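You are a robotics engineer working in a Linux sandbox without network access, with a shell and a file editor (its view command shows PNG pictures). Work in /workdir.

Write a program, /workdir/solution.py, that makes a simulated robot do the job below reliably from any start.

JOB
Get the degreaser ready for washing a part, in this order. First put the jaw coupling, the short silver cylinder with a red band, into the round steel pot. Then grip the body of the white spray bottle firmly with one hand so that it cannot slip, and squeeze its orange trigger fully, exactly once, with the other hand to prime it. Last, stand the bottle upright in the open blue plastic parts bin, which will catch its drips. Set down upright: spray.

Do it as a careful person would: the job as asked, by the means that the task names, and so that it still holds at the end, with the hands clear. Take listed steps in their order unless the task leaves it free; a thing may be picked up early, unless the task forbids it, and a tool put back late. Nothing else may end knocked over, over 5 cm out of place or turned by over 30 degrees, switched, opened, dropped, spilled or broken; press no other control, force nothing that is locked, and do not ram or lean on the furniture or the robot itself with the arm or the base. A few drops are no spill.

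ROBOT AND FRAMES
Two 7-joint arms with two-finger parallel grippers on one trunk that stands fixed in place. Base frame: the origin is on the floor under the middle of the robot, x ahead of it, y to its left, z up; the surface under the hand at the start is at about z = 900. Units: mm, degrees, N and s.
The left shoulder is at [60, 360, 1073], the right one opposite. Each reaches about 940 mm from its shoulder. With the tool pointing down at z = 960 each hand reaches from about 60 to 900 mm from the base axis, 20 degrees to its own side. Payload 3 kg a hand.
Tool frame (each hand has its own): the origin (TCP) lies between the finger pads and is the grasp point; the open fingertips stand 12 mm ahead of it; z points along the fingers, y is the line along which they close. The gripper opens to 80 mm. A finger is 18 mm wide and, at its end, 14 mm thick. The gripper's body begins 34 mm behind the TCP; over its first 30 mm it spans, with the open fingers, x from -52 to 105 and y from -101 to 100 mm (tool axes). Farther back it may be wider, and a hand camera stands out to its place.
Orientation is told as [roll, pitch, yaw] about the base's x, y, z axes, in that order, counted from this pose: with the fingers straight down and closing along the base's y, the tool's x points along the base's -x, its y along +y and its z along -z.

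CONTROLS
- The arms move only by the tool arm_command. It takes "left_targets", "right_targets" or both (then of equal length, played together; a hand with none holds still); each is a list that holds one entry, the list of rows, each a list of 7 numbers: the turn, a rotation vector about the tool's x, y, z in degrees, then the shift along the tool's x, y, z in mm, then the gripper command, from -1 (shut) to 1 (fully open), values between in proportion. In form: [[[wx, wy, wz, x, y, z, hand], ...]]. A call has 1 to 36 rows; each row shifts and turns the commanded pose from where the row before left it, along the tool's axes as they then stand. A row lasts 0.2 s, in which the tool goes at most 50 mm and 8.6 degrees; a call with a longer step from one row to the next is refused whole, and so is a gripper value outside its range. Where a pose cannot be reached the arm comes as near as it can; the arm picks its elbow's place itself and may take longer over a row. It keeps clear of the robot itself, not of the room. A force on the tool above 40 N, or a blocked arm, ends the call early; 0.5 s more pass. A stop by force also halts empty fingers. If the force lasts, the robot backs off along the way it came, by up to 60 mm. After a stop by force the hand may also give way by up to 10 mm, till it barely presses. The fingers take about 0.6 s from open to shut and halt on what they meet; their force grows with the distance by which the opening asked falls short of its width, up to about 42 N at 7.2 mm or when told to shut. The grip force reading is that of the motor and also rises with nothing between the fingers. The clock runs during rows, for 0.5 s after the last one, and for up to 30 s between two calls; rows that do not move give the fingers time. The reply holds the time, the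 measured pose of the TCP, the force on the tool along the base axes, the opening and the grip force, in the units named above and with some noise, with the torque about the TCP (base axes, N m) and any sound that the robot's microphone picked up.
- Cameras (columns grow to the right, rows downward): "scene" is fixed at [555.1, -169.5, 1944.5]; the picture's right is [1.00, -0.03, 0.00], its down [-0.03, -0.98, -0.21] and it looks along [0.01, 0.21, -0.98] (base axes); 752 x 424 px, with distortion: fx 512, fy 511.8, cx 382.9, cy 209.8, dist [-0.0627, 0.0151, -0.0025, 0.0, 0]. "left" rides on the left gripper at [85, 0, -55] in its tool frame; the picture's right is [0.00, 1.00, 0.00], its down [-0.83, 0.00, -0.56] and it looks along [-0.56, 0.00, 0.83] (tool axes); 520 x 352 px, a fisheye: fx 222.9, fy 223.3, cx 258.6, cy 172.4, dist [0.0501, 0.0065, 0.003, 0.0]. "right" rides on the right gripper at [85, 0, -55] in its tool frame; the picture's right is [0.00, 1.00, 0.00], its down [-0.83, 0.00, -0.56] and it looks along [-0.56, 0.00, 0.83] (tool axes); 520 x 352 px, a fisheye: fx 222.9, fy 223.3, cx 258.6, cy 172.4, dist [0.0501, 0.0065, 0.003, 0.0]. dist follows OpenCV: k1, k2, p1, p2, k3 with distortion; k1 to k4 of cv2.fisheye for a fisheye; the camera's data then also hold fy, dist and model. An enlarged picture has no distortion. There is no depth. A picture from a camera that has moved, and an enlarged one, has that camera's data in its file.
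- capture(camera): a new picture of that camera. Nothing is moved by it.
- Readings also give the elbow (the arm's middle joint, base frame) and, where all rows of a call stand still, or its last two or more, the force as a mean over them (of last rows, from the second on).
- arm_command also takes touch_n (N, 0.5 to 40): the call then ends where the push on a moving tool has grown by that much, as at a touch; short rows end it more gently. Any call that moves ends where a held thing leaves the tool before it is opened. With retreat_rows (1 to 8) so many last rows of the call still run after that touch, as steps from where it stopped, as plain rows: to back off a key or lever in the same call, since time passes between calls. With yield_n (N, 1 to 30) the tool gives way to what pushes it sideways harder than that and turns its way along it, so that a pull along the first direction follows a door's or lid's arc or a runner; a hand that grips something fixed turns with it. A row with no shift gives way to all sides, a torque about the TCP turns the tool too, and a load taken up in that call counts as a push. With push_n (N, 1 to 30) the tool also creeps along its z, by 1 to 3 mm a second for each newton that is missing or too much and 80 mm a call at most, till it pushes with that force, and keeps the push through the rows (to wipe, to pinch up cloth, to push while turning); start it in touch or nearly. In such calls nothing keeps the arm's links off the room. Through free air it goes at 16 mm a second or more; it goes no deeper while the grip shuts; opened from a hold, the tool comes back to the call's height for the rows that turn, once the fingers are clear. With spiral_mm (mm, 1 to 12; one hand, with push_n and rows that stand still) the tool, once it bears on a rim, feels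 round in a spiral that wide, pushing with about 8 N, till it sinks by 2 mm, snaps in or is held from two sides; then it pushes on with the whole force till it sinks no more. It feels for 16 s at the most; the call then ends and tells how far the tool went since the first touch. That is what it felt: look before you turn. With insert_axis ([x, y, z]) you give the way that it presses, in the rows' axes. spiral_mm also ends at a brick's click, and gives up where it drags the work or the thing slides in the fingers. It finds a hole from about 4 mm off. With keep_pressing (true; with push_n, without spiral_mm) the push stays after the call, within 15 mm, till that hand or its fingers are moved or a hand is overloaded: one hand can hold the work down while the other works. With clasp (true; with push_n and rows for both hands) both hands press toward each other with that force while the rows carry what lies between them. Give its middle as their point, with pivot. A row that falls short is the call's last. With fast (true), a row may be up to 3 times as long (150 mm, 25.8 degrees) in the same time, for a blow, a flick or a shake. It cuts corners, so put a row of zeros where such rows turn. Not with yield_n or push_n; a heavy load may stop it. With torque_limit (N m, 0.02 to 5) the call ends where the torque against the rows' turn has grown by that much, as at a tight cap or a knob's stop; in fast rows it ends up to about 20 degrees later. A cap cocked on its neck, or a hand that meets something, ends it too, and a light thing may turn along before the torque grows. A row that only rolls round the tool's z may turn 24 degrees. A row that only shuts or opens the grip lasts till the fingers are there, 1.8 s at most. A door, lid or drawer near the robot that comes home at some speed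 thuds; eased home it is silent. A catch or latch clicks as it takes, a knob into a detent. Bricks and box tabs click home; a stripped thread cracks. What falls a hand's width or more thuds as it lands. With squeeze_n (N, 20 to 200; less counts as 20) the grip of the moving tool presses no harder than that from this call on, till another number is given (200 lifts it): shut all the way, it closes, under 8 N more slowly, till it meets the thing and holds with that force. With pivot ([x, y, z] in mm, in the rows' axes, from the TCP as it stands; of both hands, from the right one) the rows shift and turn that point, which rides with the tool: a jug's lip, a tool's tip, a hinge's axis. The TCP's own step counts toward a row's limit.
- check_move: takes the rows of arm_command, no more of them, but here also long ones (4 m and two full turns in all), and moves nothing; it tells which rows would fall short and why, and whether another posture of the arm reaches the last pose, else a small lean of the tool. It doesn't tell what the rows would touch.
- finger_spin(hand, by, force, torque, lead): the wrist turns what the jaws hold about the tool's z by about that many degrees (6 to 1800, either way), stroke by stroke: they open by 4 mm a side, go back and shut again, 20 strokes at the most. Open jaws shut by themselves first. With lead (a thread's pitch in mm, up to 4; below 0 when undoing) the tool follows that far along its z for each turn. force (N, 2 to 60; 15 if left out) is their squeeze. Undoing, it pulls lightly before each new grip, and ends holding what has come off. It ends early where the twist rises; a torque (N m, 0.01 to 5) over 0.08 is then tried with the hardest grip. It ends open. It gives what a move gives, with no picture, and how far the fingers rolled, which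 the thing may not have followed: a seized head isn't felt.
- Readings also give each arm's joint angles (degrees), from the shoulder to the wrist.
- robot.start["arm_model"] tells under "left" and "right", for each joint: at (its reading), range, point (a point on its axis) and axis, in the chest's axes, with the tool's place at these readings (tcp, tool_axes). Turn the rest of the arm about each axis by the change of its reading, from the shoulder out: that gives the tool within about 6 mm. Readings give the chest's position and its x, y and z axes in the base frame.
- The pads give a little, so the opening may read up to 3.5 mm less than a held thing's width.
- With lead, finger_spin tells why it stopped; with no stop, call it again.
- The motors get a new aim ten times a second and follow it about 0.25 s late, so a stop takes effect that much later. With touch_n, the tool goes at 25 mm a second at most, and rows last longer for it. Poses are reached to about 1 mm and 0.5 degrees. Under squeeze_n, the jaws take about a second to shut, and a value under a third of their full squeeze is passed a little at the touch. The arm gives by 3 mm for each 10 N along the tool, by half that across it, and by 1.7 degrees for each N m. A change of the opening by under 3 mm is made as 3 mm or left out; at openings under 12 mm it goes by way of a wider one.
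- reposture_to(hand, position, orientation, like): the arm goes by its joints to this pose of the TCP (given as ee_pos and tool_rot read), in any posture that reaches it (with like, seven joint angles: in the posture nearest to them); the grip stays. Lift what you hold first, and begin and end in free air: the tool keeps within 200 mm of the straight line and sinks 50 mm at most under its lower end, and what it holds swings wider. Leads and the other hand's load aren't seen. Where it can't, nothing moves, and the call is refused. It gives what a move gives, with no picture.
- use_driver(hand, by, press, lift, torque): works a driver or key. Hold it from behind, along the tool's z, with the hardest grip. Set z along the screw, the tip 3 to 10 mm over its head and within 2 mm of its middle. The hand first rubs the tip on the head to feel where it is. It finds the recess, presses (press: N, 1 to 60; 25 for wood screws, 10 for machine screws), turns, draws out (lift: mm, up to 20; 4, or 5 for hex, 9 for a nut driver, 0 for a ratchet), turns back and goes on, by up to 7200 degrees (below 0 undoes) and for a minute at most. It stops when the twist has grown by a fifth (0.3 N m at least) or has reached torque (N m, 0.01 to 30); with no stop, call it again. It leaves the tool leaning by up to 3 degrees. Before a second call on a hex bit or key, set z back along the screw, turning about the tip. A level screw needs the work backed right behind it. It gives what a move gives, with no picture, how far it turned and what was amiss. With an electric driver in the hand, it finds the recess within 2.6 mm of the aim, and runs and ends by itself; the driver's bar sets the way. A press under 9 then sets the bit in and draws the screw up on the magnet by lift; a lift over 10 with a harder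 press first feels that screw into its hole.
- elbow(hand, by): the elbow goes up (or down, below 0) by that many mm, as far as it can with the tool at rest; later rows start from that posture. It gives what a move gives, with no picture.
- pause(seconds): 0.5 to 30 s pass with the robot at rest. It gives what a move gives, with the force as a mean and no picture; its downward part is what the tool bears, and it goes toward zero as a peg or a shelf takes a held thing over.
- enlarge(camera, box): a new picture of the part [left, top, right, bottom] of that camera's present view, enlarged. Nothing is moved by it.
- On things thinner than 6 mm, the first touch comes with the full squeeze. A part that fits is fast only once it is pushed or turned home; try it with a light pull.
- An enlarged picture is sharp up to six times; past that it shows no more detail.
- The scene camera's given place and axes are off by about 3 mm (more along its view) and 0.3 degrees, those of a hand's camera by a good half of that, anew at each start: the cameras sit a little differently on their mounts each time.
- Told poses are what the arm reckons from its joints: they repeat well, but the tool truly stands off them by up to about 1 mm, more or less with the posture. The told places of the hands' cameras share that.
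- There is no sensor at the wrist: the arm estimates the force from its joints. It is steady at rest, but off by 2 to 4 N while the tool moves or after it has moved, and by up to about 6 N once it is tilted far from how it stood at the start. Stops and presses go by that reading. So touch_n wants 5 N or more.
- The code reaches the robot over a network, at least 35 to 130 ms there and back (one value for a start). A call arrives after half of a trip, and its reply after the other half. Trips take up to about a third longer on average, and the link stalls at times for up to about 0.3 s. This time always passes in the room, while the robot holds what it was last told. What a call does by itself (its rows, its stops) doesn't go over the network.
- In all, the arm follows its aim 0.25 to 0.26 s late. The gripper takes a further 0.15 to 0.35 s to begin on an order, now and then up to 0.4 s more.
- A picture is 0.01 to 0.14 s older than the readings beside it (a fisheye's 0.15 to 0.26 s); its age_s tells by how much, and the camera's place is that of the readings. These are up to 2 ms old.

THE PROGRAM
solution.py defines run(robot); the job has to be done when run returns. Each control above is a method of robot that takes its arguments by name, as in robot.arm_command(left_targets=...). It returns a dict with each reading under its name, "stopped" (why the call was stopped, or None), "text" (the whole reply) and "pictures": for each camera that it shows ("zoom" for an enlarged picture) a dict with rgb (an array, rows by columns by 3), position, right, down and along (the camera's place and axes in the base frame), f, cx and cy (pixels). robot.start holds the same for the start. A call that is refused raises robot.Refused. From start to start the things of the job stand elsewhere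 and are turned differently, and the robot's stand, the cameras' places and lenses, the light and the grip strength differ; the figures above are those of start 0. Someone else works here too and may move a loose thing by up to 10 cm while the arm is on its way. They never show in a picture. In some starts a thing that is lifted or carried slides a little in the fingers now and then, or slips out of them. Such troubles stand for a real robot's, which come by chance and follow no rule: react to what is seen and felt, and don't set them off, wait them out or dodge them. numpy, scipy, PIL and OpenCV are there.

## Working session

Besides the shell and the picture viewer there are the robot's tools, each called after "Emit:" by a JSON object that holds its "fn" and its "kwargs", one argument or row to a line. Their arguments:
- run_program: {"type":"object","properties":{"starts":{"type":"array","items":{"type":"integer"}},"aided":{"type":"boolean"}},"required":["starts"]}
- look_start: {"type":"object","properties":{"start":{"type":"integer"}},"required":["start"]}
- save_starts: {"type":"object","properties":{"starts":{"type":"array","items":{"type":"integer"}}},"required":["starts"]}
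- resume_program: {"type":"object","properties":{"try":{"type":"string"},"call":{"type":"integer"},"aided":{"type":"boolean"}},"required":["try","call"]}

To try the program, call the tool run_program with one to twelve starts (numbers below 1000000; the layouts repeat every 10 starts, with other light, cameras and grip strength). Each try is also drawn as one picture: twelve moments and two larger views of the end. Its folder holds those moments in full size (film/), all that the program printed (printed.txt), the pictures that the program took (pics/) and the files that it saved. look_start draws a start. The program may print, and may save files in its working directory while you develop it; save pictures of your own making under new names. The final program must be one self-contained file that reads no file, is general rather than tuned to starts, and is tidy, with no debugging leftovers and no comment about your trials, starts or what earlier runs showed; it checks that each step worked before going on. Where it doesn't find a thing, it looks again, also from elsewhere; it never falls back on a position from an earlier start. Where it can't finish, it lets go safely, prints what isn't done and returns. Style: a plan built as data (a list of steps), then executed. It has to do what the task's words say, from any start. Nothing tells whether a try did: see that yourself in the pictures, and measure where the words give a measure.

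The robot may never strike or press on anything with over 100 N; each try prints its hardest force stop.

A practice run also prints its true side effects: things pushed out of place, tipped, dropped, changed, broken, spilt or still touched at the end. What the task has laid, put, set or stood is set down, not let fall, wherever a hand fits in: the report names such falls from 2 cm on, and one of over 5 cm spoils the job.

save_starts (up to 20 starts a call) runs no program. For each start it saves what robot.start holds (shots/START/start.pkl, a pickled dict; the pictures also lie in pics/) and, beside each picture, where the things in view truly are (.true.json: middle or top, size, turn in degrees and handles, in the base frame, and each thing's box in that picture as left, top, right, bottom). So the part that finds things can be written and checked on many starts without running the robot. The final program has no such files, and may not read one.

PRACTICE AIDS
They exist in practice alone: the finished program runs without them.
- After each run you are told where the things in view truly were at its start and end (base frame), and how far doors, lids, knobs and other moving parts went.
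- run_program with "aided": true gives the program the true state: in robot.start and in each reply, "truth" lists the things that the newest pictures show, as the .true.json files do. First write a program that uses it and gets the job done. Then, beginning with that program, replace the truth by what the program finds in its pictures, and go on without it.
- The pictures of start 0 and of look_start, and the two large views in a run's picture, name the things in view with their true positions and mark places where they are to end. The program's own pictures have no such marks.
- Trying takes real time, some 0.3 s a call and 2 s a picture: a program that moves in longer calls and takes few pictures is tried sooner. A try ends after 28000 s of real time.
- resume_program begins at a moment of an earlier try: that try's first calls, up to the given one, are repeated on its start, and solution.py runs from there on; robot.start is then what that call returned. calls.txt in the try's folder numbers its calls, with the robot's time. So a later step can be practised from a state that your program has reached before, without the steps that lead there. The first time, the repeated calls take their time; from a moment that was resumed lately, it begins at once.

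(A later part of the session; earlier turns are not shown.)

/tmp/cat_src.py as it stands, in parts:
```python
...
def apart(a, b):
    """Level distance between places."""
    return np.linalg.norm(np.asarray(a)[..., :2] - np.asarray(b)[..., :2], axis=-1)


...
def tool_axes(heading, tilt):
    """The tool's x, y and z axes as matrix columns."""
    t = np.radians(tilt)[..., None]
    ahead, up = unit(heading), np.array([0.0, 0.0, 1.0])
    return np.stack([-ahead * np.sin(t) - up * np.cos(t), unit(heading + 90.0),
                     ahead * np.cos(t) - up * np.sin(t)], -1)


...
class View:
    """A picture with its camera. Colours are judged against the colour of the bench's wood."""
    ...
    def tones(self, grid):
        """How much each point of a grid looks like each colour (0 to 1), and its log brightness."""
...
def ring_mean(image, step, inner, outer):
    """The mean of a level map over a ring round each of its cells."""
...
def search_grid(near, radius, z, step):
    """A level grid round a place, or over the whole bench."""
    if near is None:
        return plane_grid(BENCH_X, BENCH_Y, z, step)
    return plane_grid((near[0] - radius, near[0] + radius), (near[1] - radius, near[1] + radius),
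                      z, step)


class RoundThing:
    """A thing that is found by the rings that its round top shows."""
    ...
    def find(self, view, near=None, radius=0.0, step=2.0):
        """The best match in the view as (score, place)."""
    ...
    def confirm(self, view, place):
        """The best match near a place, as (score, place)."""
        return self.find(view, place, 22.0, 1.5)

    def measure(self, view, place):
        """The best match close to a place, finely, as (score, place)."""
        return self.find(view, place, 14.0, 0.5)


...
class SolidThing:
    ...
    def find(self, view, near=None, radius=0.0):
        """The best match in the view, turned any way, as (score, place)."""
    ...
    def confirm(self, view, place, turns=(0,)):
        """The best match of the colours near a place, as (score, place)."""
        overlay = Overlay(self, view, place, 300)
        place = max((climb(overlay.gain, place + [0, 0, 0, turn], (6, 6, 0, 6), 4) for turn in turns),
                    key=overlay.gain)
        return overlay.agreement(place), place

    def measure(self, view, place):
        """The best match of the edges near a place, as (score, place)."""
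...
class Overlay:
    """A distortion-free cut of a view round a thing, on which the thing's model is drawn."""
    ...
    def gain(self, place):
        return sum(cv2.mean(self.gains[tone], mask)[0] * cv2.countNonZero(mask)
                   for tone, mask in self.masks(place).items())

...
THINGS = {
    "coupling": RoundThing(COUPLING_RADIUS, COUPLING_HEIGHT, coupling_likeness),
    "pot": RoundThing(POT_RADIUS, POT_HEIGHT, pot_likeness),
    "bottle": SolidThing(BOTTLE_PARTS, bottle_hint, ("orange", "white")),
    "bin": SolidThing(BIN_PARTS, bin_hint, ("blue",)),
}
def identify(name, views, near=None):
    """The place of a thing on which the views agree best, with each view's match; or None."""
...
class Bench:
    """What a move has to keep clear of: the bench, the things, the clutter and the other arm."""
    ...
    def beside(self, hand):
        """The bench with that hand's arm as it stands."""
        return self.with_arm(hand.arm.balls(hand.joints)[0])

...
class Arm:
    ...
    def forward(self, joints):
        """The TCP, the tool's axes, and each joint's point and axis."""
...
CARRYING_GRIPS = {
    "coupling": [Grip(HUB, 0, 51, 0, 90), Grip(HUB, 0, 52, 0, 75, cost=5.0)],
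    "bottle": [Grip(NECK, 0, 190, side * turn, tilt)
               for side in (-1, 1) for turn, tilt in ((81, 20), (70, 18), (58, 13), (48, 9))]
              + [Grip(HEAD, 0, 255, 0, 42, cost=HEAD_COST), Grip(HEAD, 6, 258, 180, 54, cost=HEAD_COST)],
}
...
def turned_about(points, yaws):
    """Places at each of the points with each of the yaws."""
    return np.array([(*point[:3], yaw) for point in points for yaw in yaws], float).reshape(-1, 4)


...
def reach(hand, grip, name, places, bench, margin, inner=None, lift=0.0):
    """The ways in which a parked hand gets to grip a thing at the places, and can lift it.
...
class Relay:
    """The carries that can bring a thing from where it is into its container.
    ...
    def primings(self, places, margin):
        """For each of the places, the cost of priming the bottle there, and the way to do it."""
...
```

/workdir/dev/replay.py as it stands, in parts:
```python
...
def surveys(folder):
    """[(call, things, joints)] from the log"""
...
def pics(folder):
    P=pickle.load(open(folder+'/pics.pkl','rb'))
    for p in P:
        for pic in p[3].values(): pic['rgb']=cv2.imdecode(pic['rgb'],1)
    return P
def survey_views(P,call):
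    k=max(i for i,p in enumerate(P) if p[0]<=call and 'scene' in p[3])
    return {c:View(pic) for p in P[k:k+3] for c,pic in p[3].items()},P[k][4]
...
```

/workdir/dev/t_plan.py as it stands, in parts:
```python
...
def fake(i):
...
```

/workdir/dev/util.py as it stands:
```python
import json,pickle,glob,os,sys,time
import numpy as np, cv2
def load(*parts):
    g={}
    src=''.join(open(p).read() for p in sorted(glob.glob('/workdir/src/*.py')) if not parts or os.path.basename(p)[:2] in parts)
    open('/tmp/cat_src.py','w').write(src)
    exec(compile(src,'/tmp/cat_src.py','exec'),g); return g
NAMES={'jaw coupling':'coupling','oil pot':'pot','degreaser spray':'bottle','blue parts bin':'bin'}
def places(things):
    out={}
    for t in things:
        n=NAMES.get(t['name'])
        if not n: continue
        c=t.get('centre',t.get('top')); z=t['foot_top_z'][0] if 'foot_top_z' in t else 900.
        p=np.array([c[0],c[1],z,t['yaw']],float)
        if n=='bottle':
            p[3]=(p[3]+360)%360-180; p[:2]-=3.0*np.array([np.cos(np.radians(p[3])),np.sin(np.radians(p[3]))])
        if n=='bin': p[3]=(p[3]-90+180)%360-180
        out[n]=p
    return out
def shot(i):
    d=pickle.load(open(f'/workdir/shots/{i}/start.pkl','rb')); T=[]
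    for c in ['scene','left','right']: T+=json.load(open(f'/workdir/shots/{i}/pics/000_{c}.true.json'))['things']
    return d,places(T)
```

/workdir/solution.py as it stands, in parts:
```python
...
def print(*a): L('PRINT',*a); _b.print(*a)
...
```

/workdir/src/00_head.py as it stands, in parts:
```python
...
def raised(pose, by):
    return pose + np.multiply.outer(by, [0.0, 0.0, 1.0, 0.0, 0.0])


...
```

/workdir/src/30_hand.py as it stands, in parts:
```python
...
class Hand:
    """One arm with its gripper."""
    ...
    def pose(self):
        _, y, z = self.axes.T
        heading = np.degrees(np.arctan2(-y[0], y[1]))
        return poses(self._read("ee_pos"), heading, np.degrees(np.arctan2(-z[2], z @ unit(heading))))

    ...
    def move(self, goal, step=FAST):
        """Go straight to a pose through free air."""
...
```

View /tmp/m.png

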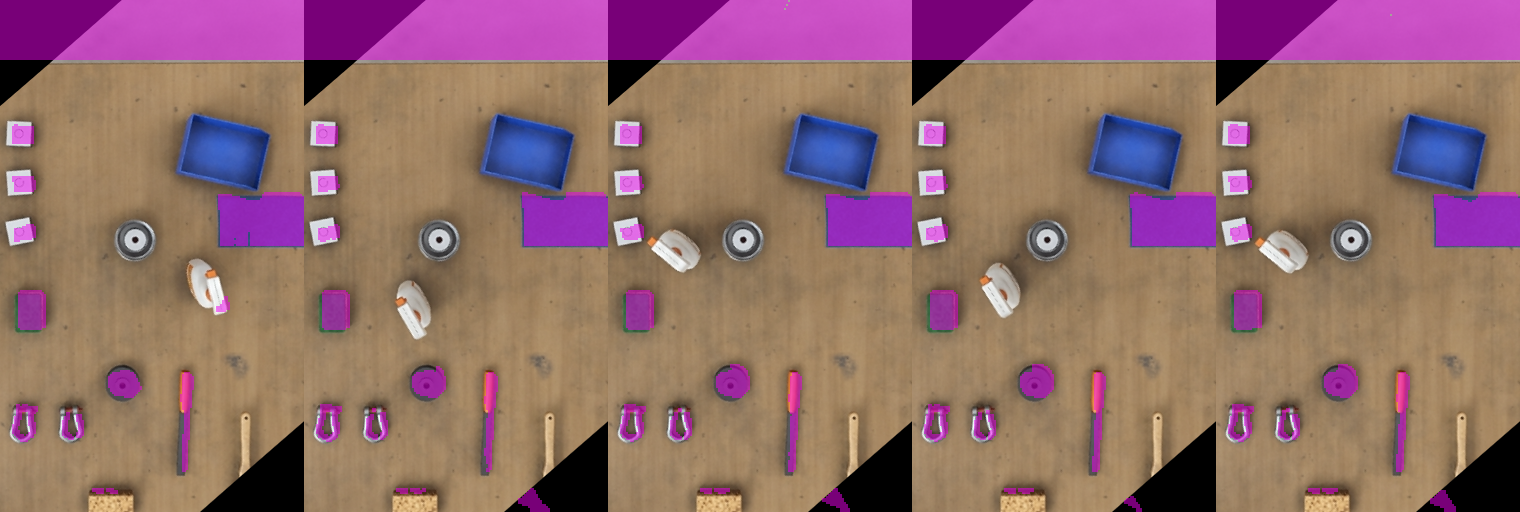

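```bash
cd /workdir && grep -l reposture dev/*.py; grep -h "left the tool" runs/01[01]_*/log.txt | grep STOP | wc -l; grep -H -B3 "STOP.*left the tool" runs/01[01]_*/log.txt | cut -c1-190
cat src/00_head.py src/10_vision.py src/20_arm.py src/30_hand.py > solution.py; cat >> solution.py <<'EOF'

def run(robot):
    hands=[Hand(robot,'left'),Hand(robot,'right')]
    for h in hands:
        h.move(raised(h.pose,max(1290-h.pose[2],0))); h.move(h.parking); print(h.name,np.degrees(h.joints).round(1))
    for h in hands:
      for like in ([0,-53,0,129,0,103,0],[30,-53,-25,129,-20,103,10],[-30,-53,25,129,20,103,-10],[60,-53,-50,129,-40,103,20],[0,-53,-8,129,-7,103,-6]):
        t=h.reading['time_s']
        try:
            h.reading=robot.reposture_to(hand=h.name,position=h.parking[:3].tolist(),orientation=[0,0,0],like=like)
            print(h.name,like,'->',np.degrees(h.joints).round(1),h.pose.round(1),h.reading[h.name+'_elbow'],round(h.reading['time_s']-t,1),h.reading['stopped'])
        except robot.Refused as e: print(h.name,like,'refused',e)
    print(h.reading['text'])
    print(robot.start['arm_model'])
EOF
```

```text
3
runs/011_start13/log.txt-[100   180] track right bottle True [525.0, -10.0, 900.0, 99.0] err [-0.5, 4.0, -0.0, -1.4] tilt 0 tcp z 1156.7
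runs/011_start13/log.txt-[101   183]   inhand [2.0, 0.0, -122.0, 0.0] z 1156.7 w 24.1
runs/011_start13/log.txt-[101   183] shut right 24.1 21.6
runs/011_start13/log.txt:[103   186] STOP stopped in row 7 (right hand): the held thing left the tool; the commanded pose is now the measured one
--
runs/011_start6/log.txt-[ 41    64]   inhand [0.0, 1.0, -26.0, 0.0] z 953.7 w 52.6
runs/011_start6/log.txt-[ 41    64] shut right 52.6 37.1
runs/011_start6/log.txt-[ 44    71] shut right 37.9 37.1
runs/011_start6/log.txt:[ 45    74] STOP stopped in row 12 (right hand): the held thing left the tool; the commanded pose is now the measured one
--
runs/011_start6/log.txt-[ 72   118] shut right 50.9 37.2
runs/011_start6/log.txt-[ 75   125]   inhand [6.0, 0.0, -27.0, 0.0] z 954.7 w 53.1
runs/011_start6/log.txt-[ 75   125] shut right 53.1 37.0
runs/011_start6/log.txt:[ 76   127] STOP stopped in row 7 (right hand): the held thing left the tool; the commanded pose is now the measured one
```

Emit:
{"fn": "run_program", "kwargs": {
  "starts": [4],
  "aided": true
}}

```text
start 4: the program ran to its end; ended at 25 s after 13 calls; force stops 0; side effects: none; picture: runs/012_start4/film.png
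truly, at the start (base frame, mm): jaw coupling middle [713.0, -268.0, 928.0], turned -34.0 degrees; oil pot middle [631.0, -39.0, 940.0], turned -26.0 degrees; degreaser spray middle [792.0, -142.0, 1035.0], turned -75.0 degrees; degreaser spray trigger middle [783.0, -106.0, 1125.0], turned to -0.0 degrees (shut 0.0, open 20.0); blue parts bin top [849.0, 167.0, 904.0], turned 77.0 degrees; belt pulley middle [600.0, -399.0, 915.0], turned -93.0 degrees; sponge middle [370.0, -220.0, 916.0]; bow shackle middle [470.0, -506.0, 910.0], turned -86.0 degrees; blue parts bin middle [849.0, 167.0, 945.0], turned 77.0 degrees; hand file middle [750.0, -500.0, 911.0], turned -93.0 degrees
truly, at the end (base frame, mm): jaw coupling middle [713.0, -268.0, 928.0], turned -34.0 degrees; oil pot middle [631.0, -39.0, 940.0], turned -26.0 degrees; degreaser spray middle [792.0, -142.0, 1035.0], turned -75.0 degrees; degreaser spray trigger middle [783.0, -106.0, 1125.0], turned to -0.0 degrees (shut 0.0, open 20.0); blue parts bin top [849.0, 167.0, 904.0], turned 77.0 degrees; bow shackle middle [350.0, -506.0, 910.0], turned -93.0 degrees; bow shackle middle [470.0, -506.0, 910.0], turned -86.0 degrees; housing blank middle [350.0, 220.0, 915.0], turned -93.0 degrees; sponge middle [370.0, -220.0, 916.0]
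truly, parts that move: degreaser spray trigger turns from 0 (shut) to 20 (open) degrees: -0 at the start, -0 to -0 on the way, -0 at the end
9.9 -429.7 1289.6   -0.    90. ] [-104.9, -248.2, 1331.0] 2.3 None
right [60, -53, -50, 129, -40, 103, 20] -> [ 33.5 -59.6 -22.  127.5 -20.  109.1  15.3] [ 3.000e+02 -4.303e+02  1.290e+03 -1.000e-01  9.010e+01] [-117.9, -514.8, 1298.9] 2.6 None
right [0, -53, -8, 129, -7, 103, -6] -> [  0.  -52.3  -7.8 129.   -6.6 102.8  -6.3] [ 300.2 -429.6 1290.4   -0.    89.9] [-140.0, -371.1, 1331.0] 1.7 None
time_s: 25.1
left_ee_pos: [300.0, 430.3, 1289.8]
left_tool_rot: [-0.1, -0.1, -0.2]
left_force: [0.7, 0.6, -0.1]
left_wrist_torque: [-0.21, -0.03, 0.04]
left_grip_width: 79.9
left_grasp_force: 0.1
left_joint angles: [0.0, -52.4, -8.0, 129.1, -6.4, 102.8, -6.6]
left_elbow: [-140.0, 371.1, 1331.0]
right_ee_pos: [300.2, -429.6, 1290.4]
right_tool_rot: [-0.3, -0.1, 0.0]
right_force: [-1.2, 0.9, 0.9]
right_wrist_torque: [-0.15, -0.06, 0.05]
right_grip_width: 79.9
right_grasp_force: 0.1
right_joint angles: [0.0, -52.3, -7.8, 129.0, -6.6, 102.8, -6.3]
right_elbow: [-140.0, -371.1, 1331.0]
chest position: [0.1, 0.2, 1073.1]
chest axes: [[1.0, 0.0, 0.0], [0.0, 1.0, 0.0], [0.0, 0.0, 1.0]]
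{'left': {'at': [13.36, 3.11, 4.61, 81.0, -0.26, 95.89, 17.85], 'range': [[-164.0, 164.0], [-99.0, 99.0], [-164.0, 164.0], [6.0, 174.0], [-164.0, 164.0], [-33.0, 179.0], [-209.0, 119.0]], 'point': [[60.0, 360.0, 0.0], [60.0, 360.0, 0.0], [76.7, 356.0, 315.5], [155.0, 330.6, 311.1], [510.5, 216.0, 432.6], [510.5, 216.0, 432.6], [594.2, 188.9, 325.7]], 'axis': [[0.0, 0.0, -1.0], [0.231, 0.973, 0.0], [-0.0527, 0.0125, -0.9985], [0.3083, 0.9513, -0.0044], [-0.9464, 0.3062, -0.1029], [0.3078, 0.9514, 0.0002], [-0.0002, -0.0001, 1.0]], 'slides': [False, False, False, False, False, False, False], 'tcp': [594.3, 188.9, 225.7], 'tool_axes': [[-1.0, 0.0013, -0.0002], [0.0013, 1.0, 0.0001], [0.0002, 0.0001, -1.0]]}, 'right': {'at': [5.11, -7.3, 4.21, 97.08, 0.53, 90.21, 9.31], 'range': [[-164.0, 164.0], [-99.0, 99.0], [-164.0, 164.0], [6.0, 174.0], [-164.0, 164.0], [-33.0, 179.0], [-209.0, 119.0]], 'point': [[60.0, -360.0, 0.0], [60.0, -360.0, 0.0], [20.0, -363.6, 313.4], [100.7, -350.3, 323.9], [479.3, -287.6, 407.8], [479.3, -287.6, 407.8], [566.1, -273.4, 300.8]], 'axis': [[0.0, 0.0, 1.0], [-0.089, 0.996, 0.0], [-0.1266, -0.0113, 0.9919], [-0.1614, 0.9868, -0.0093], [0.9869, 0.1614, 0.0036], [-0.1614, 0.9869, 0.0], [0.0, 0.0, -1.0]], 'slides': [False, False, False, False, False, False, False], 'tcp': [566.1, -273.4, 200.8], 'tool_axes': [[-1.0, 0.0003, 0.0], [0.0003, 1.0, 0.0], [0.0, 0.0, -1.0]]}}
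```

```bash
cd /workdir && head -13 runs/012_start4/printed.txt | cut -c1-220
```

```text
left [  4.2 -53.  -10.  129.   -8.2 103.4  -3.8]
right [ -0.8 -52.3  -7.6 129.1  -6.1 102.8  -6.8]
left [0, -53, 0, 129, 0, 103, 0] -> [ -1.2 -52.2  -7.4 129.1  -6.  102.8  -7.2] [ 2.9980e+02  4.2970e+02  1.2897e+03 -1.0000e-01  9.0000e+01] [-140.0, 365.8, 1330.9] 4.7 None
left [30, -53, -25, 129, -20, 103, 10] -> [ 22.7 -56.6 -18.  128.3 -15.6 106.4   8. ] [ 299.3  429.8 1290.1   -0.    90. ] [-133.2, 469.1, 1312.9] 1.5 None
left [-30, -53, 25, 129, 20, 103, -10] -> [-31.2 -52.    7.2 128.8   6.  103.  -25.6] [ 3.0030e+02  4.3060e+02  1.2902e+03 -2.0000e-01  9.0100e+01] [-104.0, 248.0, 1332.1] 2.3 None
left [60, -53, -50, 129, -40, 103, 20] -> [ 33.6 -59.8 -22.  127.7 -20.  108.9  15.4] [3.0030e+02 4.3020e+02 1.2902e+03 1.0000e-01 8.9800e+01] [-118.0, 515.8, 1298.0] 2.6 None
left [0, -53, -8, 129, -7, 103, -6] -> [-1.000e-01 -5.230e+01 -8.000e+00  1.290e+02 -6.400e+00  1.029e+02
 -6.600e+00] [ 3.0010e+02  4.3010e+02  1.2896e+03 -2.0000e-01  9.0000e+01] [-140.0, 371.1, 1331.0] 1.7 None
right [0, -53, 0, 129, 0, 103, 0] -> [ -0.9 -52.2  -7.6 129.   -6.1 102.9  -6.9] [ 299.7 -429.8 1290.    -0.    90. ] [-140.0, -368.2, 1331.0] 9.9 None
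right [30, -53, -25, 129, -20, 103, 10] -> [ 22.8 -56.6 -18.1 128.3 -15.7 106.3   8.1] [ 299.7 -430.  1289.5   -0.    90. ] [-133.1, -468.9, 1311.9] 1.5 None
right [-30, -53, 25, 129, 20, 103, -10] -> [-31.2 -52.2   7.4 129.1   6.  102.8 -25.3] [ 299.9 -429.7 1289.6   -0.    90. ] [-104.9, -248.2, 1331.0] 2.3 None
right [60, -53, -50, 129, -40, 103, 20] -> [ 33.5 -59.6 -22.  127.5 -20.  109.1  15.3] [ 3.000e+02 -4.303e+02  1.290e+03 -1.000e-01  9.010e+01] [-117.9, -514.8, 1298.9] 2.6 None
right [0, -53, -8, 129, -7, 103, -6] -> [  0.  -52.3  -7.8 129.   -6.6 102.8  -6.3] [ 300.2 -429.6 1290.4   -0.    89.9] [-140.0, -371.1, 1331.0] 1.7 None
```

```bash
cd /workdir && cat dev/t_cover.py; cat > /tmp/a.py <<'EOF'
import sys; sys.path.insert(0,'dev')
from t_plan import *
from scipy.optimize import least_squares
job=fake(4); h=job.hands[0]
def posture(j1,seed):
    def res(x):
        tcp,tool,_,_=h.arm.forward(np.r_[np.radians(j1),x][None]); return np.r_[(tcp[0]-h.parking[:3])/100,(tool[0]-tool_axes(np.array(0.),np.array(90.))).ravel()]
    r=least_squares(res,seed[1:]); return np.r_[np.radians(j1),r.x],r.cost
PO={}
for sgn in (1,-1):
    s=h.joints
    for j1 in range(0,100*sgn,10*sgn):
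        s,c=posture(j1,s); PO[j1]=s; print(j1,np.round(np.degrees(s),1),round(c,5),np.round(h.arm.forward(s[None])[2][0,3]))
pickle.dump(PO,open('/tmp/PO.pkl','wb'))
EOF
python /tmp/a.py
```

```text
import sys; sys.path.insert(0,'/workdir/dev')
from t_plan import *
job=fake(3); empty=Bench({},job.bench.room*0+999)
pts=[(x,y,900) for x in (500,600,700,780,840,900) for y in (-320,-220,-120,0,120,220)]
Y=np.arange(-180,180,10); P=turned_about(pts,Y)
def cover(grips,m):
    ok=np.zeros(len(P),bool)
    for g in grips:
        for h in job.hands:
            b=empty.with_arm([o for o in job.hands if o is not h][0].arm.balls([o for o in job.hands if o is not h][0].joints))
            ok[reach(h,g,P,b,m,lift=32)[0]]=True
    return ok
def show(A,B):
    for i,p in enumerate(pts): print(f'{p[0]:4d} {p[1]:5d} ',''.join('#' if a else 'o' if b else '.' for a,b in zip(A.reshape(len(pts),-1)[i],B.reshape(len(pts),-1)[i])))
    print(A.mean(),(A|B).mean())
if __name__=='__main__':
    base=cover(CARRYING_GRIPS['bottle'],3)
    extra={'margin0':cover(CARRYING_GRIPS['bottle'],0),
     'head0_30':cover([Grip(HEAD,0,255,0,30)],3),'head0_55':cover([Grip(HEAD,0,255,0,55)],3),
     'neck30':cover([Grip(NECK,0,190,s*30,10) for s in(1,-1)],3),
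     'neck90_22':cover([Grip(NECK,0,190,s*90,22) for s in(1,-1)],3),
     'neck60_20':cover([Grip(NECK,0,190,s*60,20) for s in(1,-1)],3),
     'neck70_0':cover([Grip(NECK,0,190,s*70,2) for s in(1,-1)],3),
     'body0':cover([Grip(BODY,-27,98,0,30)],3),'body180':cover([Grip(BODY,27,98,180,30)],3)}
    for k,v in extra.items(): print(k,round(v.mean(),2),round((v&~base).mean(),3))
    show(base,np.any(list(extra.values()),0))
0 [  0.  -52.3  -8.  129.   -6.5 103.   -6.4] 0.0 [-140.  372. 1331.]
10 [ 1.000e+01 -5.370e+01 -1.260e+01  1.288e+02 -1.050e+01  1.041e+02
 -1.000e-01] 0.0 [-141.  414. 1325.]
20 [ 20.  -55.8 -17.  128.4 -14.5 105.7   6.3] 0.0 [-136.  457. 1316.]
30 [ 30.  -58.6 -20.7 127.9 -18.5 108.   12.9] 0.0 [-124.  500. 1304.]
40 [ 40.  -62.  -23.9 127.2 -22.5 111.   19.8] 0.0 [-105.  542. 1288.]
50 [ 50.  -66.  -26.2 126.4 -26.3 114.7  27. ] 0.0 [ -78.  582. 1269.]
60 [ 60.  -70.5 -27.5 125.5 -29.9 119.1  34.5] 0.0 [ -44.  616. 1248.]
70 [ 70.  -75.3 -27.8 124.4 -33.1 124.2  42.2] 0.0 [  -2.  643. 1224.]
80 [ 80.  -80.1 -27.1 123.2 -35.7 129.8  50.2] 0.0 [  45.  661. 1200.]
90 [ 90.  -84.7 -25.4 121.8 -37.7 135.7  58.6] 0.0 [  95.  668. 1177.]
0 [  0.  -52.3  -8.  129.   -6.5 103.   -6.4] 0.0 [-140.  372. 1331.]
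-10 [-10.  -51.6  -3.1 129.1  -2.5 102.4 -12.5] 0.0 [-134.  330. 1334.]
-20 [-20.  -51.5   1.9 129.1   1.5 102.3 -18.5] 0.0 [-123.  291. 1334.]
-30 [-30.  -52.1   6.8 129.1   5.5 102.8 -24.6] 0.0 [-107.  252. 1332.]
-40 [-40.  -53.3  11.5 128.8   9.5 103.7 -30.8] 0.0 [ -86.  216. 1327.]
-50 [-50.  -55.2  15.9 128.5  13.5 105.3 -37.1] 0.0 [ -60.  181. 1318.]
-60 [-60.  -57.8  19.9 128.   17.6 107.4 -43.7] 0.0 [ -29.  150. 1307.]
-70 [-70.  -61.1  23.2 127.4  21.5 110.2 -50.6] 0.0 [   9.  124. 1292.]
-80 [-80.  -65.   25.7 126.7  25.4 113.7 -57.7] 0.0 [  51.  103. 1274.]
-90 [-90.  -69.4  27.3 125.7  29.1 118.  -65.1] 0.0 [  98.   90. 1253.]
```

```bash
cd /workdir && cat > /tmp/a.py <<'EOF'
import sys; sys.path.insert(0,'dev')
from t_plan import *
PO=pickle.load(open('/tmp/PO.pkl','rb'))
job=fake(3); empty=Bench({},job.bench.room*0+999)
def setp(h,j): h.reading[h.name+'_joint angles']=np.degrees(PO[j])
pts=[(x,y,900) for x in (500,600,700,780,840) for y in (-220,-120,0,120)]
Y=np.arange(-180,180,15); P=turned_about(pts,Y)
JS=(-60,-30,0,30,60)
def show(A,B):
    for i,p in enumerate(pts): print(f'{p[0]:4d} {p[1]:5d} ',''.join('#' if a else 'o' if b else '.' for a,b in zip(A.reshape(len(pts),-1)[i],B.reshape(len(pts),-1)[i])))
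    print(A.mean(),(A|B).mean())
job.bench=Bench({'bottle':P[0],'bin':np.array([2000,0,900,0.])},empty.room)
rel=Relay('bottle',job.hands,job.bench,False)
res={}
for a in JS:
  for b in JS:
    setp(job.hands[0],a); setp(job.hands[1],b)
    res[a,b]=rel.primings(P,3.0)[0]
  print(a,[round(np.isfinite(res[a,b]).mean(),2) for b in JS])
show(np.isfinite(res[0,0]),np.isfinite(np.min(list(res.values()),0)))
for S in ((0,-30),(0,30),(0,-60),(0,60),(-30,30),(-30,0,30),(-60,0,60)): print(S,np.isfinite(np.min([res[a,b] for a in S for b in S],0)).mean())
for g in CARRYING_GRIPS['bottle']:
    ok={}
    for j in JS:
        h=job.hands[0]; setp(h,j); setp(job.hands[1],0)
        o=np.zeros(len(P),bool); o[reach(h,g,'bottle',P,empty.beside(h.other),3,lift=32)[0]]=True; ok[j]=o
    print(g.part.name,g.turn,[round(ok[j].mean(),2) for j in JS],round(np.any(list(ok.values()),0).mean(),2))
EOF
time python /tmp/a.py
```

```text
-60 [np.float64(0.24), np.float64(0.3), np.float64(0.29), np.float64(0.15), np.float64(0.13)]
-30 [np.float64(0.32), np.float64(0.32), np.float64(0.31), np.float64(0.19), np.float64(0.12)]
0 [np.float64(0.34), np.float64(0.34), np.float64(0.35), np.float64(0.25), np.float64(0.1)]
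30 [np.float64(0.16), np.float64(0.2), np.float64(0.21), np.float64(0.12), np.float64(0.04)]
60 [np.float64(0.15), np.float64(0.13), np.float64(0.1), np.float64(0.07), np.float64(0.08)]
 500  -220  ...##....######.o####...
 500  -120  ..####...#######o#####..
 500     0  ...#o##.o#######o.##o#..
 500   120  ...#####o###.###...####.
 600  -220  ....##oooo#####o#####...
 600  -120  ....##.ooo#####o.###o...
 600     0  ...oo##.ooo###ooo.##oo..
 600   120  ....o###.o#####ooo.##...
 700  -220  .....#ooo#o###oo###o....
 700  -120  .....#ooo#o##oooo##o....
 700     0  .....##oooo###oooo##....
 700   120  .....o##oooo##o#ooo#....
 780  -220  .......o####o.o#o#o.....
 780  -120  ......ooo#o##o##o##.....
 780     0  ......#oo#oo#oo#oo#.....
 780   120  ......##o##o##o#ooo.....
 840  -220  ........................
 840  -120  .......oo###..#oo##.....
 840     0  ......#oo###.###oo#.....
 840   120  ......##oo#..###oo......
0.34791666666666665 0.5604166666666667
(0, -30) 0.4354166666666667
(0, 30) 0.3958333333333333
(0, -60) 0.54375
(0, 60) 0.45208333333333334
(-30, 30) 0.37083333333333335
(-30, 0, 30) 0.4583333333333333
(-60, 0, 60) 0.55
bottle's neck -81 [np.float64(0.24), np.float64(0.33), np.float64(0.33), np.float64(0.18), np.float64(0.13)] 0.42
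bottle's neck -70 [np.float64(0.24), np.float64(0.33), np.float64(0.34), np.float64(0.17), np.float64(0.1)] 0.43
bottle's neck -58 [np.float64(0.24), np.float64(0.28), np.float64(0.31), np.float64(0.13), np.float64(0.07)] 0.41
bottle's neck -48 [np.float64(0.2), np.float64(0.24), np.float64(0.3), np.float64(0.1), np.float64(0.02)] 0.36
bottle's neck 81 [np.float64(0.25), np.float64(0.34), np.float64(0.34), np.float64(0.19), np.float64(0.12)] 0.42
bottle's neck 70 [np.float64(0.24), np.float64(0.32), np.float64(0.33), np.float64(0.16), np.float64(0.11)] 0.41
bottle's neck 58 [np.float64(0.24), np.float64(0.27), np.float64(0.31), np.float64(0.13), np.float64(0.07)] 0.4
bottle's neck 48 [np.float64(0.2), np.float64(0.24), np.float64(0.29), np.float64(0.12), np.float64(0.03)] 0.37
bottle's head 0 [np.float64(0.29), np.float64(0.35), np.float64(0.36), np.float64(0.33), np.float64(0.28)] 0.37
bottle's head 180 [np.float64(0.29), np.float64(0.32), np.float64(0.32), np.float64(0.32), np.float64(0.27)] 0.34
real	1m14.772s
user	1m5.059s
sys	0m9.649s
```

```bash
cd /workdir && cat > /tmp/a.py <<'EOF'
import sys; sys.path.insert(0,'dev')
from replay import *
f='runs/011_start0'; P=pics(f)
call=surveys(f)[1][0]
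views,T=survey_views(P,call); print(T['bottle'])
th=THINGS['bottle']
for c,v in views.items(): print(c,'find',th.find(v))
m=identify('bottle',list(views.values()))
for v,s,p in m: print([c for c in views if views[c] is v],s,p.round(1))
ims=[]
for p in P:
    if call-4<p[0]<=call and 'zoom' in p[3]:
        z=View(p[3]['zoom'],views[p[2]['camera']].wood); print(p[2])
        pl=[q for v,s,q in m if v is views[p[2]['camera']]][0]
        c=th.confirm(z,pl); print(' confirm',c,'measure',th.measure(z,c[1]))
        for turn in (-30,-15,0,15,30):
            c=th.confirm(z,pl+[0,0,0,turn]); ov=Overlay(th,z,pl,300); print('   ',turn,round(c[0],2),c[1].round(),round(ov.gain(c[1])),[np.round(x,2) for x in th.measure(z,c[1])])
        ims.append(cv2.resize(p[3]['zoom']['rgb'],(400,400)))
cv2.imwrite('/tmp/m.png',np.hstack(ims)[...,::-1])
EOF
python /tmp/a.py
```

```text
[ 754.99954309  116.05235722  900.         -179.        ]
scene find (0.7785938041464661, array([ 755.75,  116.5 ,  900.  , -180.  ]))
left find (0.0, array([  0.,   0., 900.,   0.]))
right find (0.6323568836286687, array([758.25, 113.75, 900.  ,  94.25]))
['scene'] 0.7648820465144306 [ 755.2  116.8  900.  -178.8]
['right'] 0.626741599643443 [758.2 113.8 900.   94.2]
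{'camera': 'scene', 'box': [434, 109, 534, 209]}
 confirm (0.8813933217180064, array([ 756. ,  116. ,  900. , -179.5])) measure (0.5572500364738748, array([ 755.7 ,  115.55,  900.  , -179.65]))
    -30 0.87 [ 756.  116.  900. -180.] 30248 [np.float64(0.56), array([ 755.7 ,  115.55,  900.  , -179.65])]
    -15 0.88 [ 756.  116.  900. -180.] 30248 [np.float64(0.56), array([ 755.7 ,  115.55,  900.  , -179.65])]
    0 0.88 [ 756.  116.  900. -180.] 30248 [np.float64(0.56), array([ 755.7 ,  115.55,  900.  , -179.65])]
    15 0.88 [ 756.  116.  900. -180.] 30248 [np.float64(0.56), array([ 755.7 ,  115.55,  900.  , -179.65])]
    30 0.88 [ 756.  116.  900. -180.] 30248 [np.float64(0.56), array([ 755.7 ,  115.55,  900.  , -179.65])]
{'camera': 'right', 'box': [378, 206, 483, 311]}
 confirm (0.7213178729921816, array([755.25, 110.  , 900.  ,  95.75])) measure (0.3196783503230826, array([750.45, 106.7 , 900.  ,  91.55]))
    -30 0.72 [756. 111. 900.  96.] 8838 [np.float64(0.32), array([748.8 , 105.05, 900.  ,  91.85])]
    -15 0.72 [755. 110. 900.  96.] 8878 [np.float64(0.32), array([750.45, 106.7 , 900.  ,  91.55])]
    0 0.72 [755. 110. 900.  96.] 8878 [np.float64(0.32), array([750.45, 106.7 , 900.  ,  91.55])]
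    15 0.71 [755. 110. 900.  97.] 8808 [np.float64(0.32), array([750.45, 105.95, 900.  ,  93.05])]
    30 0.72 [756. 111. 900.  95.] 8821 [np.float64(0.32), array([751.5 , 106.25, 900.  ,  93.5 ])]
```

View /tmp/m.png

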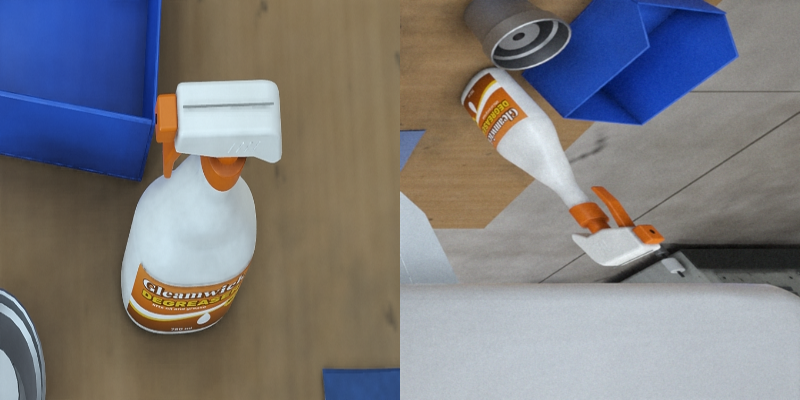

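```bash
cd /workdir && sed -n 6,14p runs/011_start5/log.txt | cut -c1-200; cat > /tmp/a.py <<'EOF'
import sys; sys.path.insert(0,'dev')
from replay import *
import glob
ims=[]; th=THINGS['coupling']
for f in sorted(glob.glob('runs/011_*')):
    P=pics(f)
    for l in open(f+'/log.txt'):
        m=re.match(r'\[\s*(\d+)\s+\d+\] track (\w+) coupling (\w+) (\[.*?\]) err (\[.*?\]).* z (\S+)',l)
        if m and float(m[6])<960:
            p=[p for p in P if p[0]==int(m[1])][0]; v=View(p[3][m[2]]); T=p[4]['coupling']
            s,pl=th.measure(v,T*[1,1,1,0]); print(f[-8:],m[1],m[3],m[5],'score',round(s,2),(pl-T)[:2].round(1),v.wood.round())
            im=v.picture['rgb'].copy(); cv2.putText(im,f[-7:]+' '+m[1],(5,20),0,.7,(255,0,0),2); ims.append(cv2.resize(im,(390,264)))
while len(ims)%4: ims.append(ims[0]*0)
cv2.imwrite('/tmp/m.png',np.vstack([np.hstack(ims[i:i+4]) for i in range(0,len(ims),4)])[...,::-1])
EOF
python /tmp/a.py
```

```text
[ 10     8] survey bin [813.0, 242.0, 900.0, 113.0] err [1.3, 1.7, 0.0, 2.6] tilt 0
[ 10     8]   cpu 5.7 joints [[-1.0, -52.0, -7.0, 129.0, -6.0, 103.0, -7.0], [0.0, -52.0, -8.0, 129.0, -6.0, 103.0, -6.0]]
[ 10     8] CARRY coupling right coupling turn 0 tilt 90 over 150 [631.0, -123.0, 900.0, 45.0] -> [639.0, 32.0, 906.0, 60.0] pot
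[ 11    19] move right [631.0, -123.0, 1214.0, 45.0, 90.0] off 1.1 dq 1.0 w 80.1
[ 12    22] move right [631.0, -123.0, 1064.0, 45.0, 90.0] off 1.3 dq 0.0 w 80.1
[ 14    23] track right coupling True [633.0, -125.0, 900.0, 0.0] err [-0.3, -2.0, -0.0, 0.0] tilt 0 tcp z 1063.2
[ 15    25] move right [633.0, -125.0, 999.0, 45.0, 90.0] off 1.0 dq 0.0 w 80.1
[ 17    26] track right coupling True [634.0, -124.0, 900.0, 0.0] err [0.8, -1.4, -0.0, 0.0] tilt 0 tcp z 999.1
[ 18    30] feel right left 0.7 z 954.4 w 80.1 [-1.0, 0.3, -1.3]
1_start0 20 True [-1.2, -1.6, 0.0, 0.0] score 0.58 [-0.9 -1.9] [127. 105.  77.]
1_start1 21 True [-3.3, -0.0, 0.0, 0.0] score 0.73 [-3.4  0.1] [135. 109.  79.]
_start13 20 True [0.1, -0.5, 0.0, 0.0] score 0.46 [ 0.1 -0.4] [144. 114.  81.]
_start16 19 True [-4.0, -1.7, -0.0, 0.0] score 0.79 [-3.9 -1.4] [145. 119.  86.]
1_start2 21 True [-1.6, 0.4, 0.0, 0.0] score 0.72 [-1.4  0.1] [152. 123.  90.]
1_start3 20 True [-3.6, 0.1, 0.0, 0.0] score 0.71 [-3.4  0.1] [150. 118.  85.]
1_start4 20 True [-1.4, -0.3, 0.0, 0.0] score 0.68 [-1.4 -0.4] [138. 113.  81.]
1_start5 20 False [0.8, -1.4, -0.0, 0.0] score 0.24 [ 1.1 -0.9] [120.  98.  70.]
1_start5 44 True [1.9, 0.6, 0.0, 0.0] score 0.34 [1.6 0.6] [126. 103.  74.]
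1_start6 40 True [-2.6, 0.6, -0.0, 0.0] score 0.74 [-2.4  0.6] [144. 118.  90.]
1_start6 71 True [-1.1, 2.7, 0.0, 0.0] score 0.64 [-0.9  2.6] [151. 124.  95.]
1_start6 103 True [-2.4, 1.5, 0.0, 0.0] score 0.7 [-2.4  1.6] [143. 118.  90.]
1_start7 59 True [6.7, -2.1, 0.0, 0.0] score 0.43 [ 6.6 -2.4] [107.  89.  68.]
1_start8 20 True [5.7, 0.8, 0.0, 0.0] score 0.65 [6.1 0.6] [127. 106.  79.]
1_start9 41 True [0.6, 2.4, 0.0, 0.0] score 0.3 [0.6 2.6] [145. 116.  82.]
```

View /tmp/m.png

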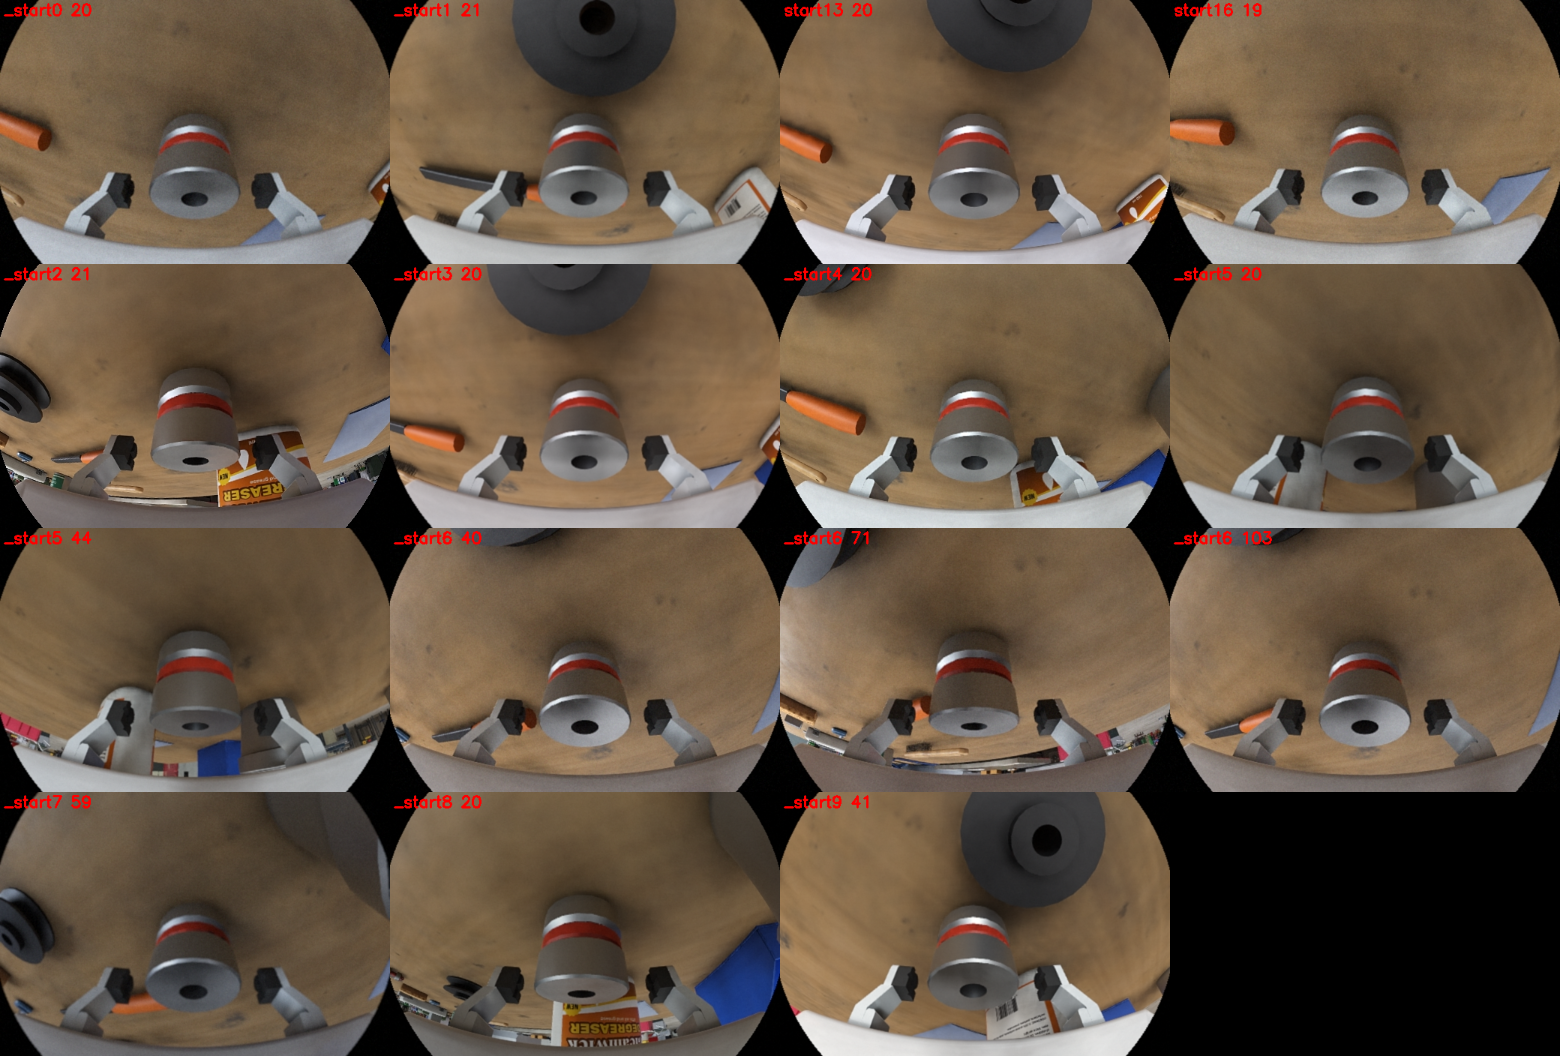

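```bash
cd /workdir && cat > /tmp/a.py <<'EOF'
import sys; sys.path.insert(0,'dev')
from replay import *
import glob
def mk(kind):
    def f(ring):
        bore = np.tanh(ring("light", 8.5, 12) - ring("light", 3, 7.5))
        edge = np.maximum(ring("light", 21, 24.5) - ring("light", 25.5, 29), 0.0)
        w,g=ring("white",10,23),ring("grey",10,23)
        top={'w':w,'sqrt':np.sqrt(np.maximum(w*g,0)),'mean':(w+g)/2,'mix':(2*w+g)/3}[kind]
        return top * np.maximum(bore, 0.0) ** 0.5 * (0.5 + 0.5 * np.tanh(3 * edge))
    return f
K=['w','sqrt','mean','mix']; tr={k:[] for k in K}; fa={k:[] for k in K}; cl={k:[] for k in K}
for f in sorted(glob.glob('runs/011_*'))+sorted(glob.glob('runs/010_*')):
    P=pics(f); sv=surveys(f)
    for call,things,_ in sv:
        if 'coupling' not in things: continue
        views,T=survey_views(P,call)
        for c,v in views.items():
            grid=search_grid(None,0,956.,2.0); tones=v.tones(grid); cache={}
            def ring(t,a,b):
                if (t,a,b) not in cache: cache[t,a,b]=ring_mean(tones[t],2.0,a,b)
                return cache[t,a,b]
            d=apart(grid,T['coupling'])
            for k in K:
                s=mk(k)(ring); fa[k].append(s[d>30].max())
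                if c=='scene': tr[k].append(s[d<12].max())
    for l in open(f+'/log.txt'):
        m=re.match(r'\[\s*(\d+)\s+\d+\] track (\w+) coupling (\w+) (\[.*?\]) err (\[.*?\]).* z (\S+)',l)
        if m:
            p=[p for p in P if p[0]==int(m[1])][0]; v=View(p[3][m[2]]); T=p[4]['coupling']
            for k in K: cl[k].append(RoundThing(26,56,mk(k)).measure(v,T*[1,1,1,0])[0])
for k in K: print(k,'true',np.sort(tr[k])[:5].round(2),'false',np.sort(fa[k])[-5:].round(2),'close',np.sort(cl[k])[:8].round(2))
EOF
python /tmp/a.py
```

```text
w true [0.26 0.29 0.33 0.46 0.47] false [0.36 0.36 0.36 0.36 0.36] close [0.24 0.3  0.34 0.34 0.34 0.34 0.34 0.34]
sqrt true [0.26 0.29 0.33 0.46 0.47] false [0.4 0.4 0.4 0.4 0.4] close [0.32 0.35 0.35 0.35 0.35 0.35 0.36 0.36]
mean true [0.26 0.29 0.33 0.46 0.47] false [0.4  0.4  0.4  0.4  0.41] close [0.34 0.35 0.35 0.35 0.35 0.36 0.36 0.36]
mix true [0.26 0.29 0.33 0.46 0.47] false [0.38 0.39 0.39 0.39 0.39] close [0.3  0.34 0.34 0.34 0.35 0.35 0.35 0.35]
```

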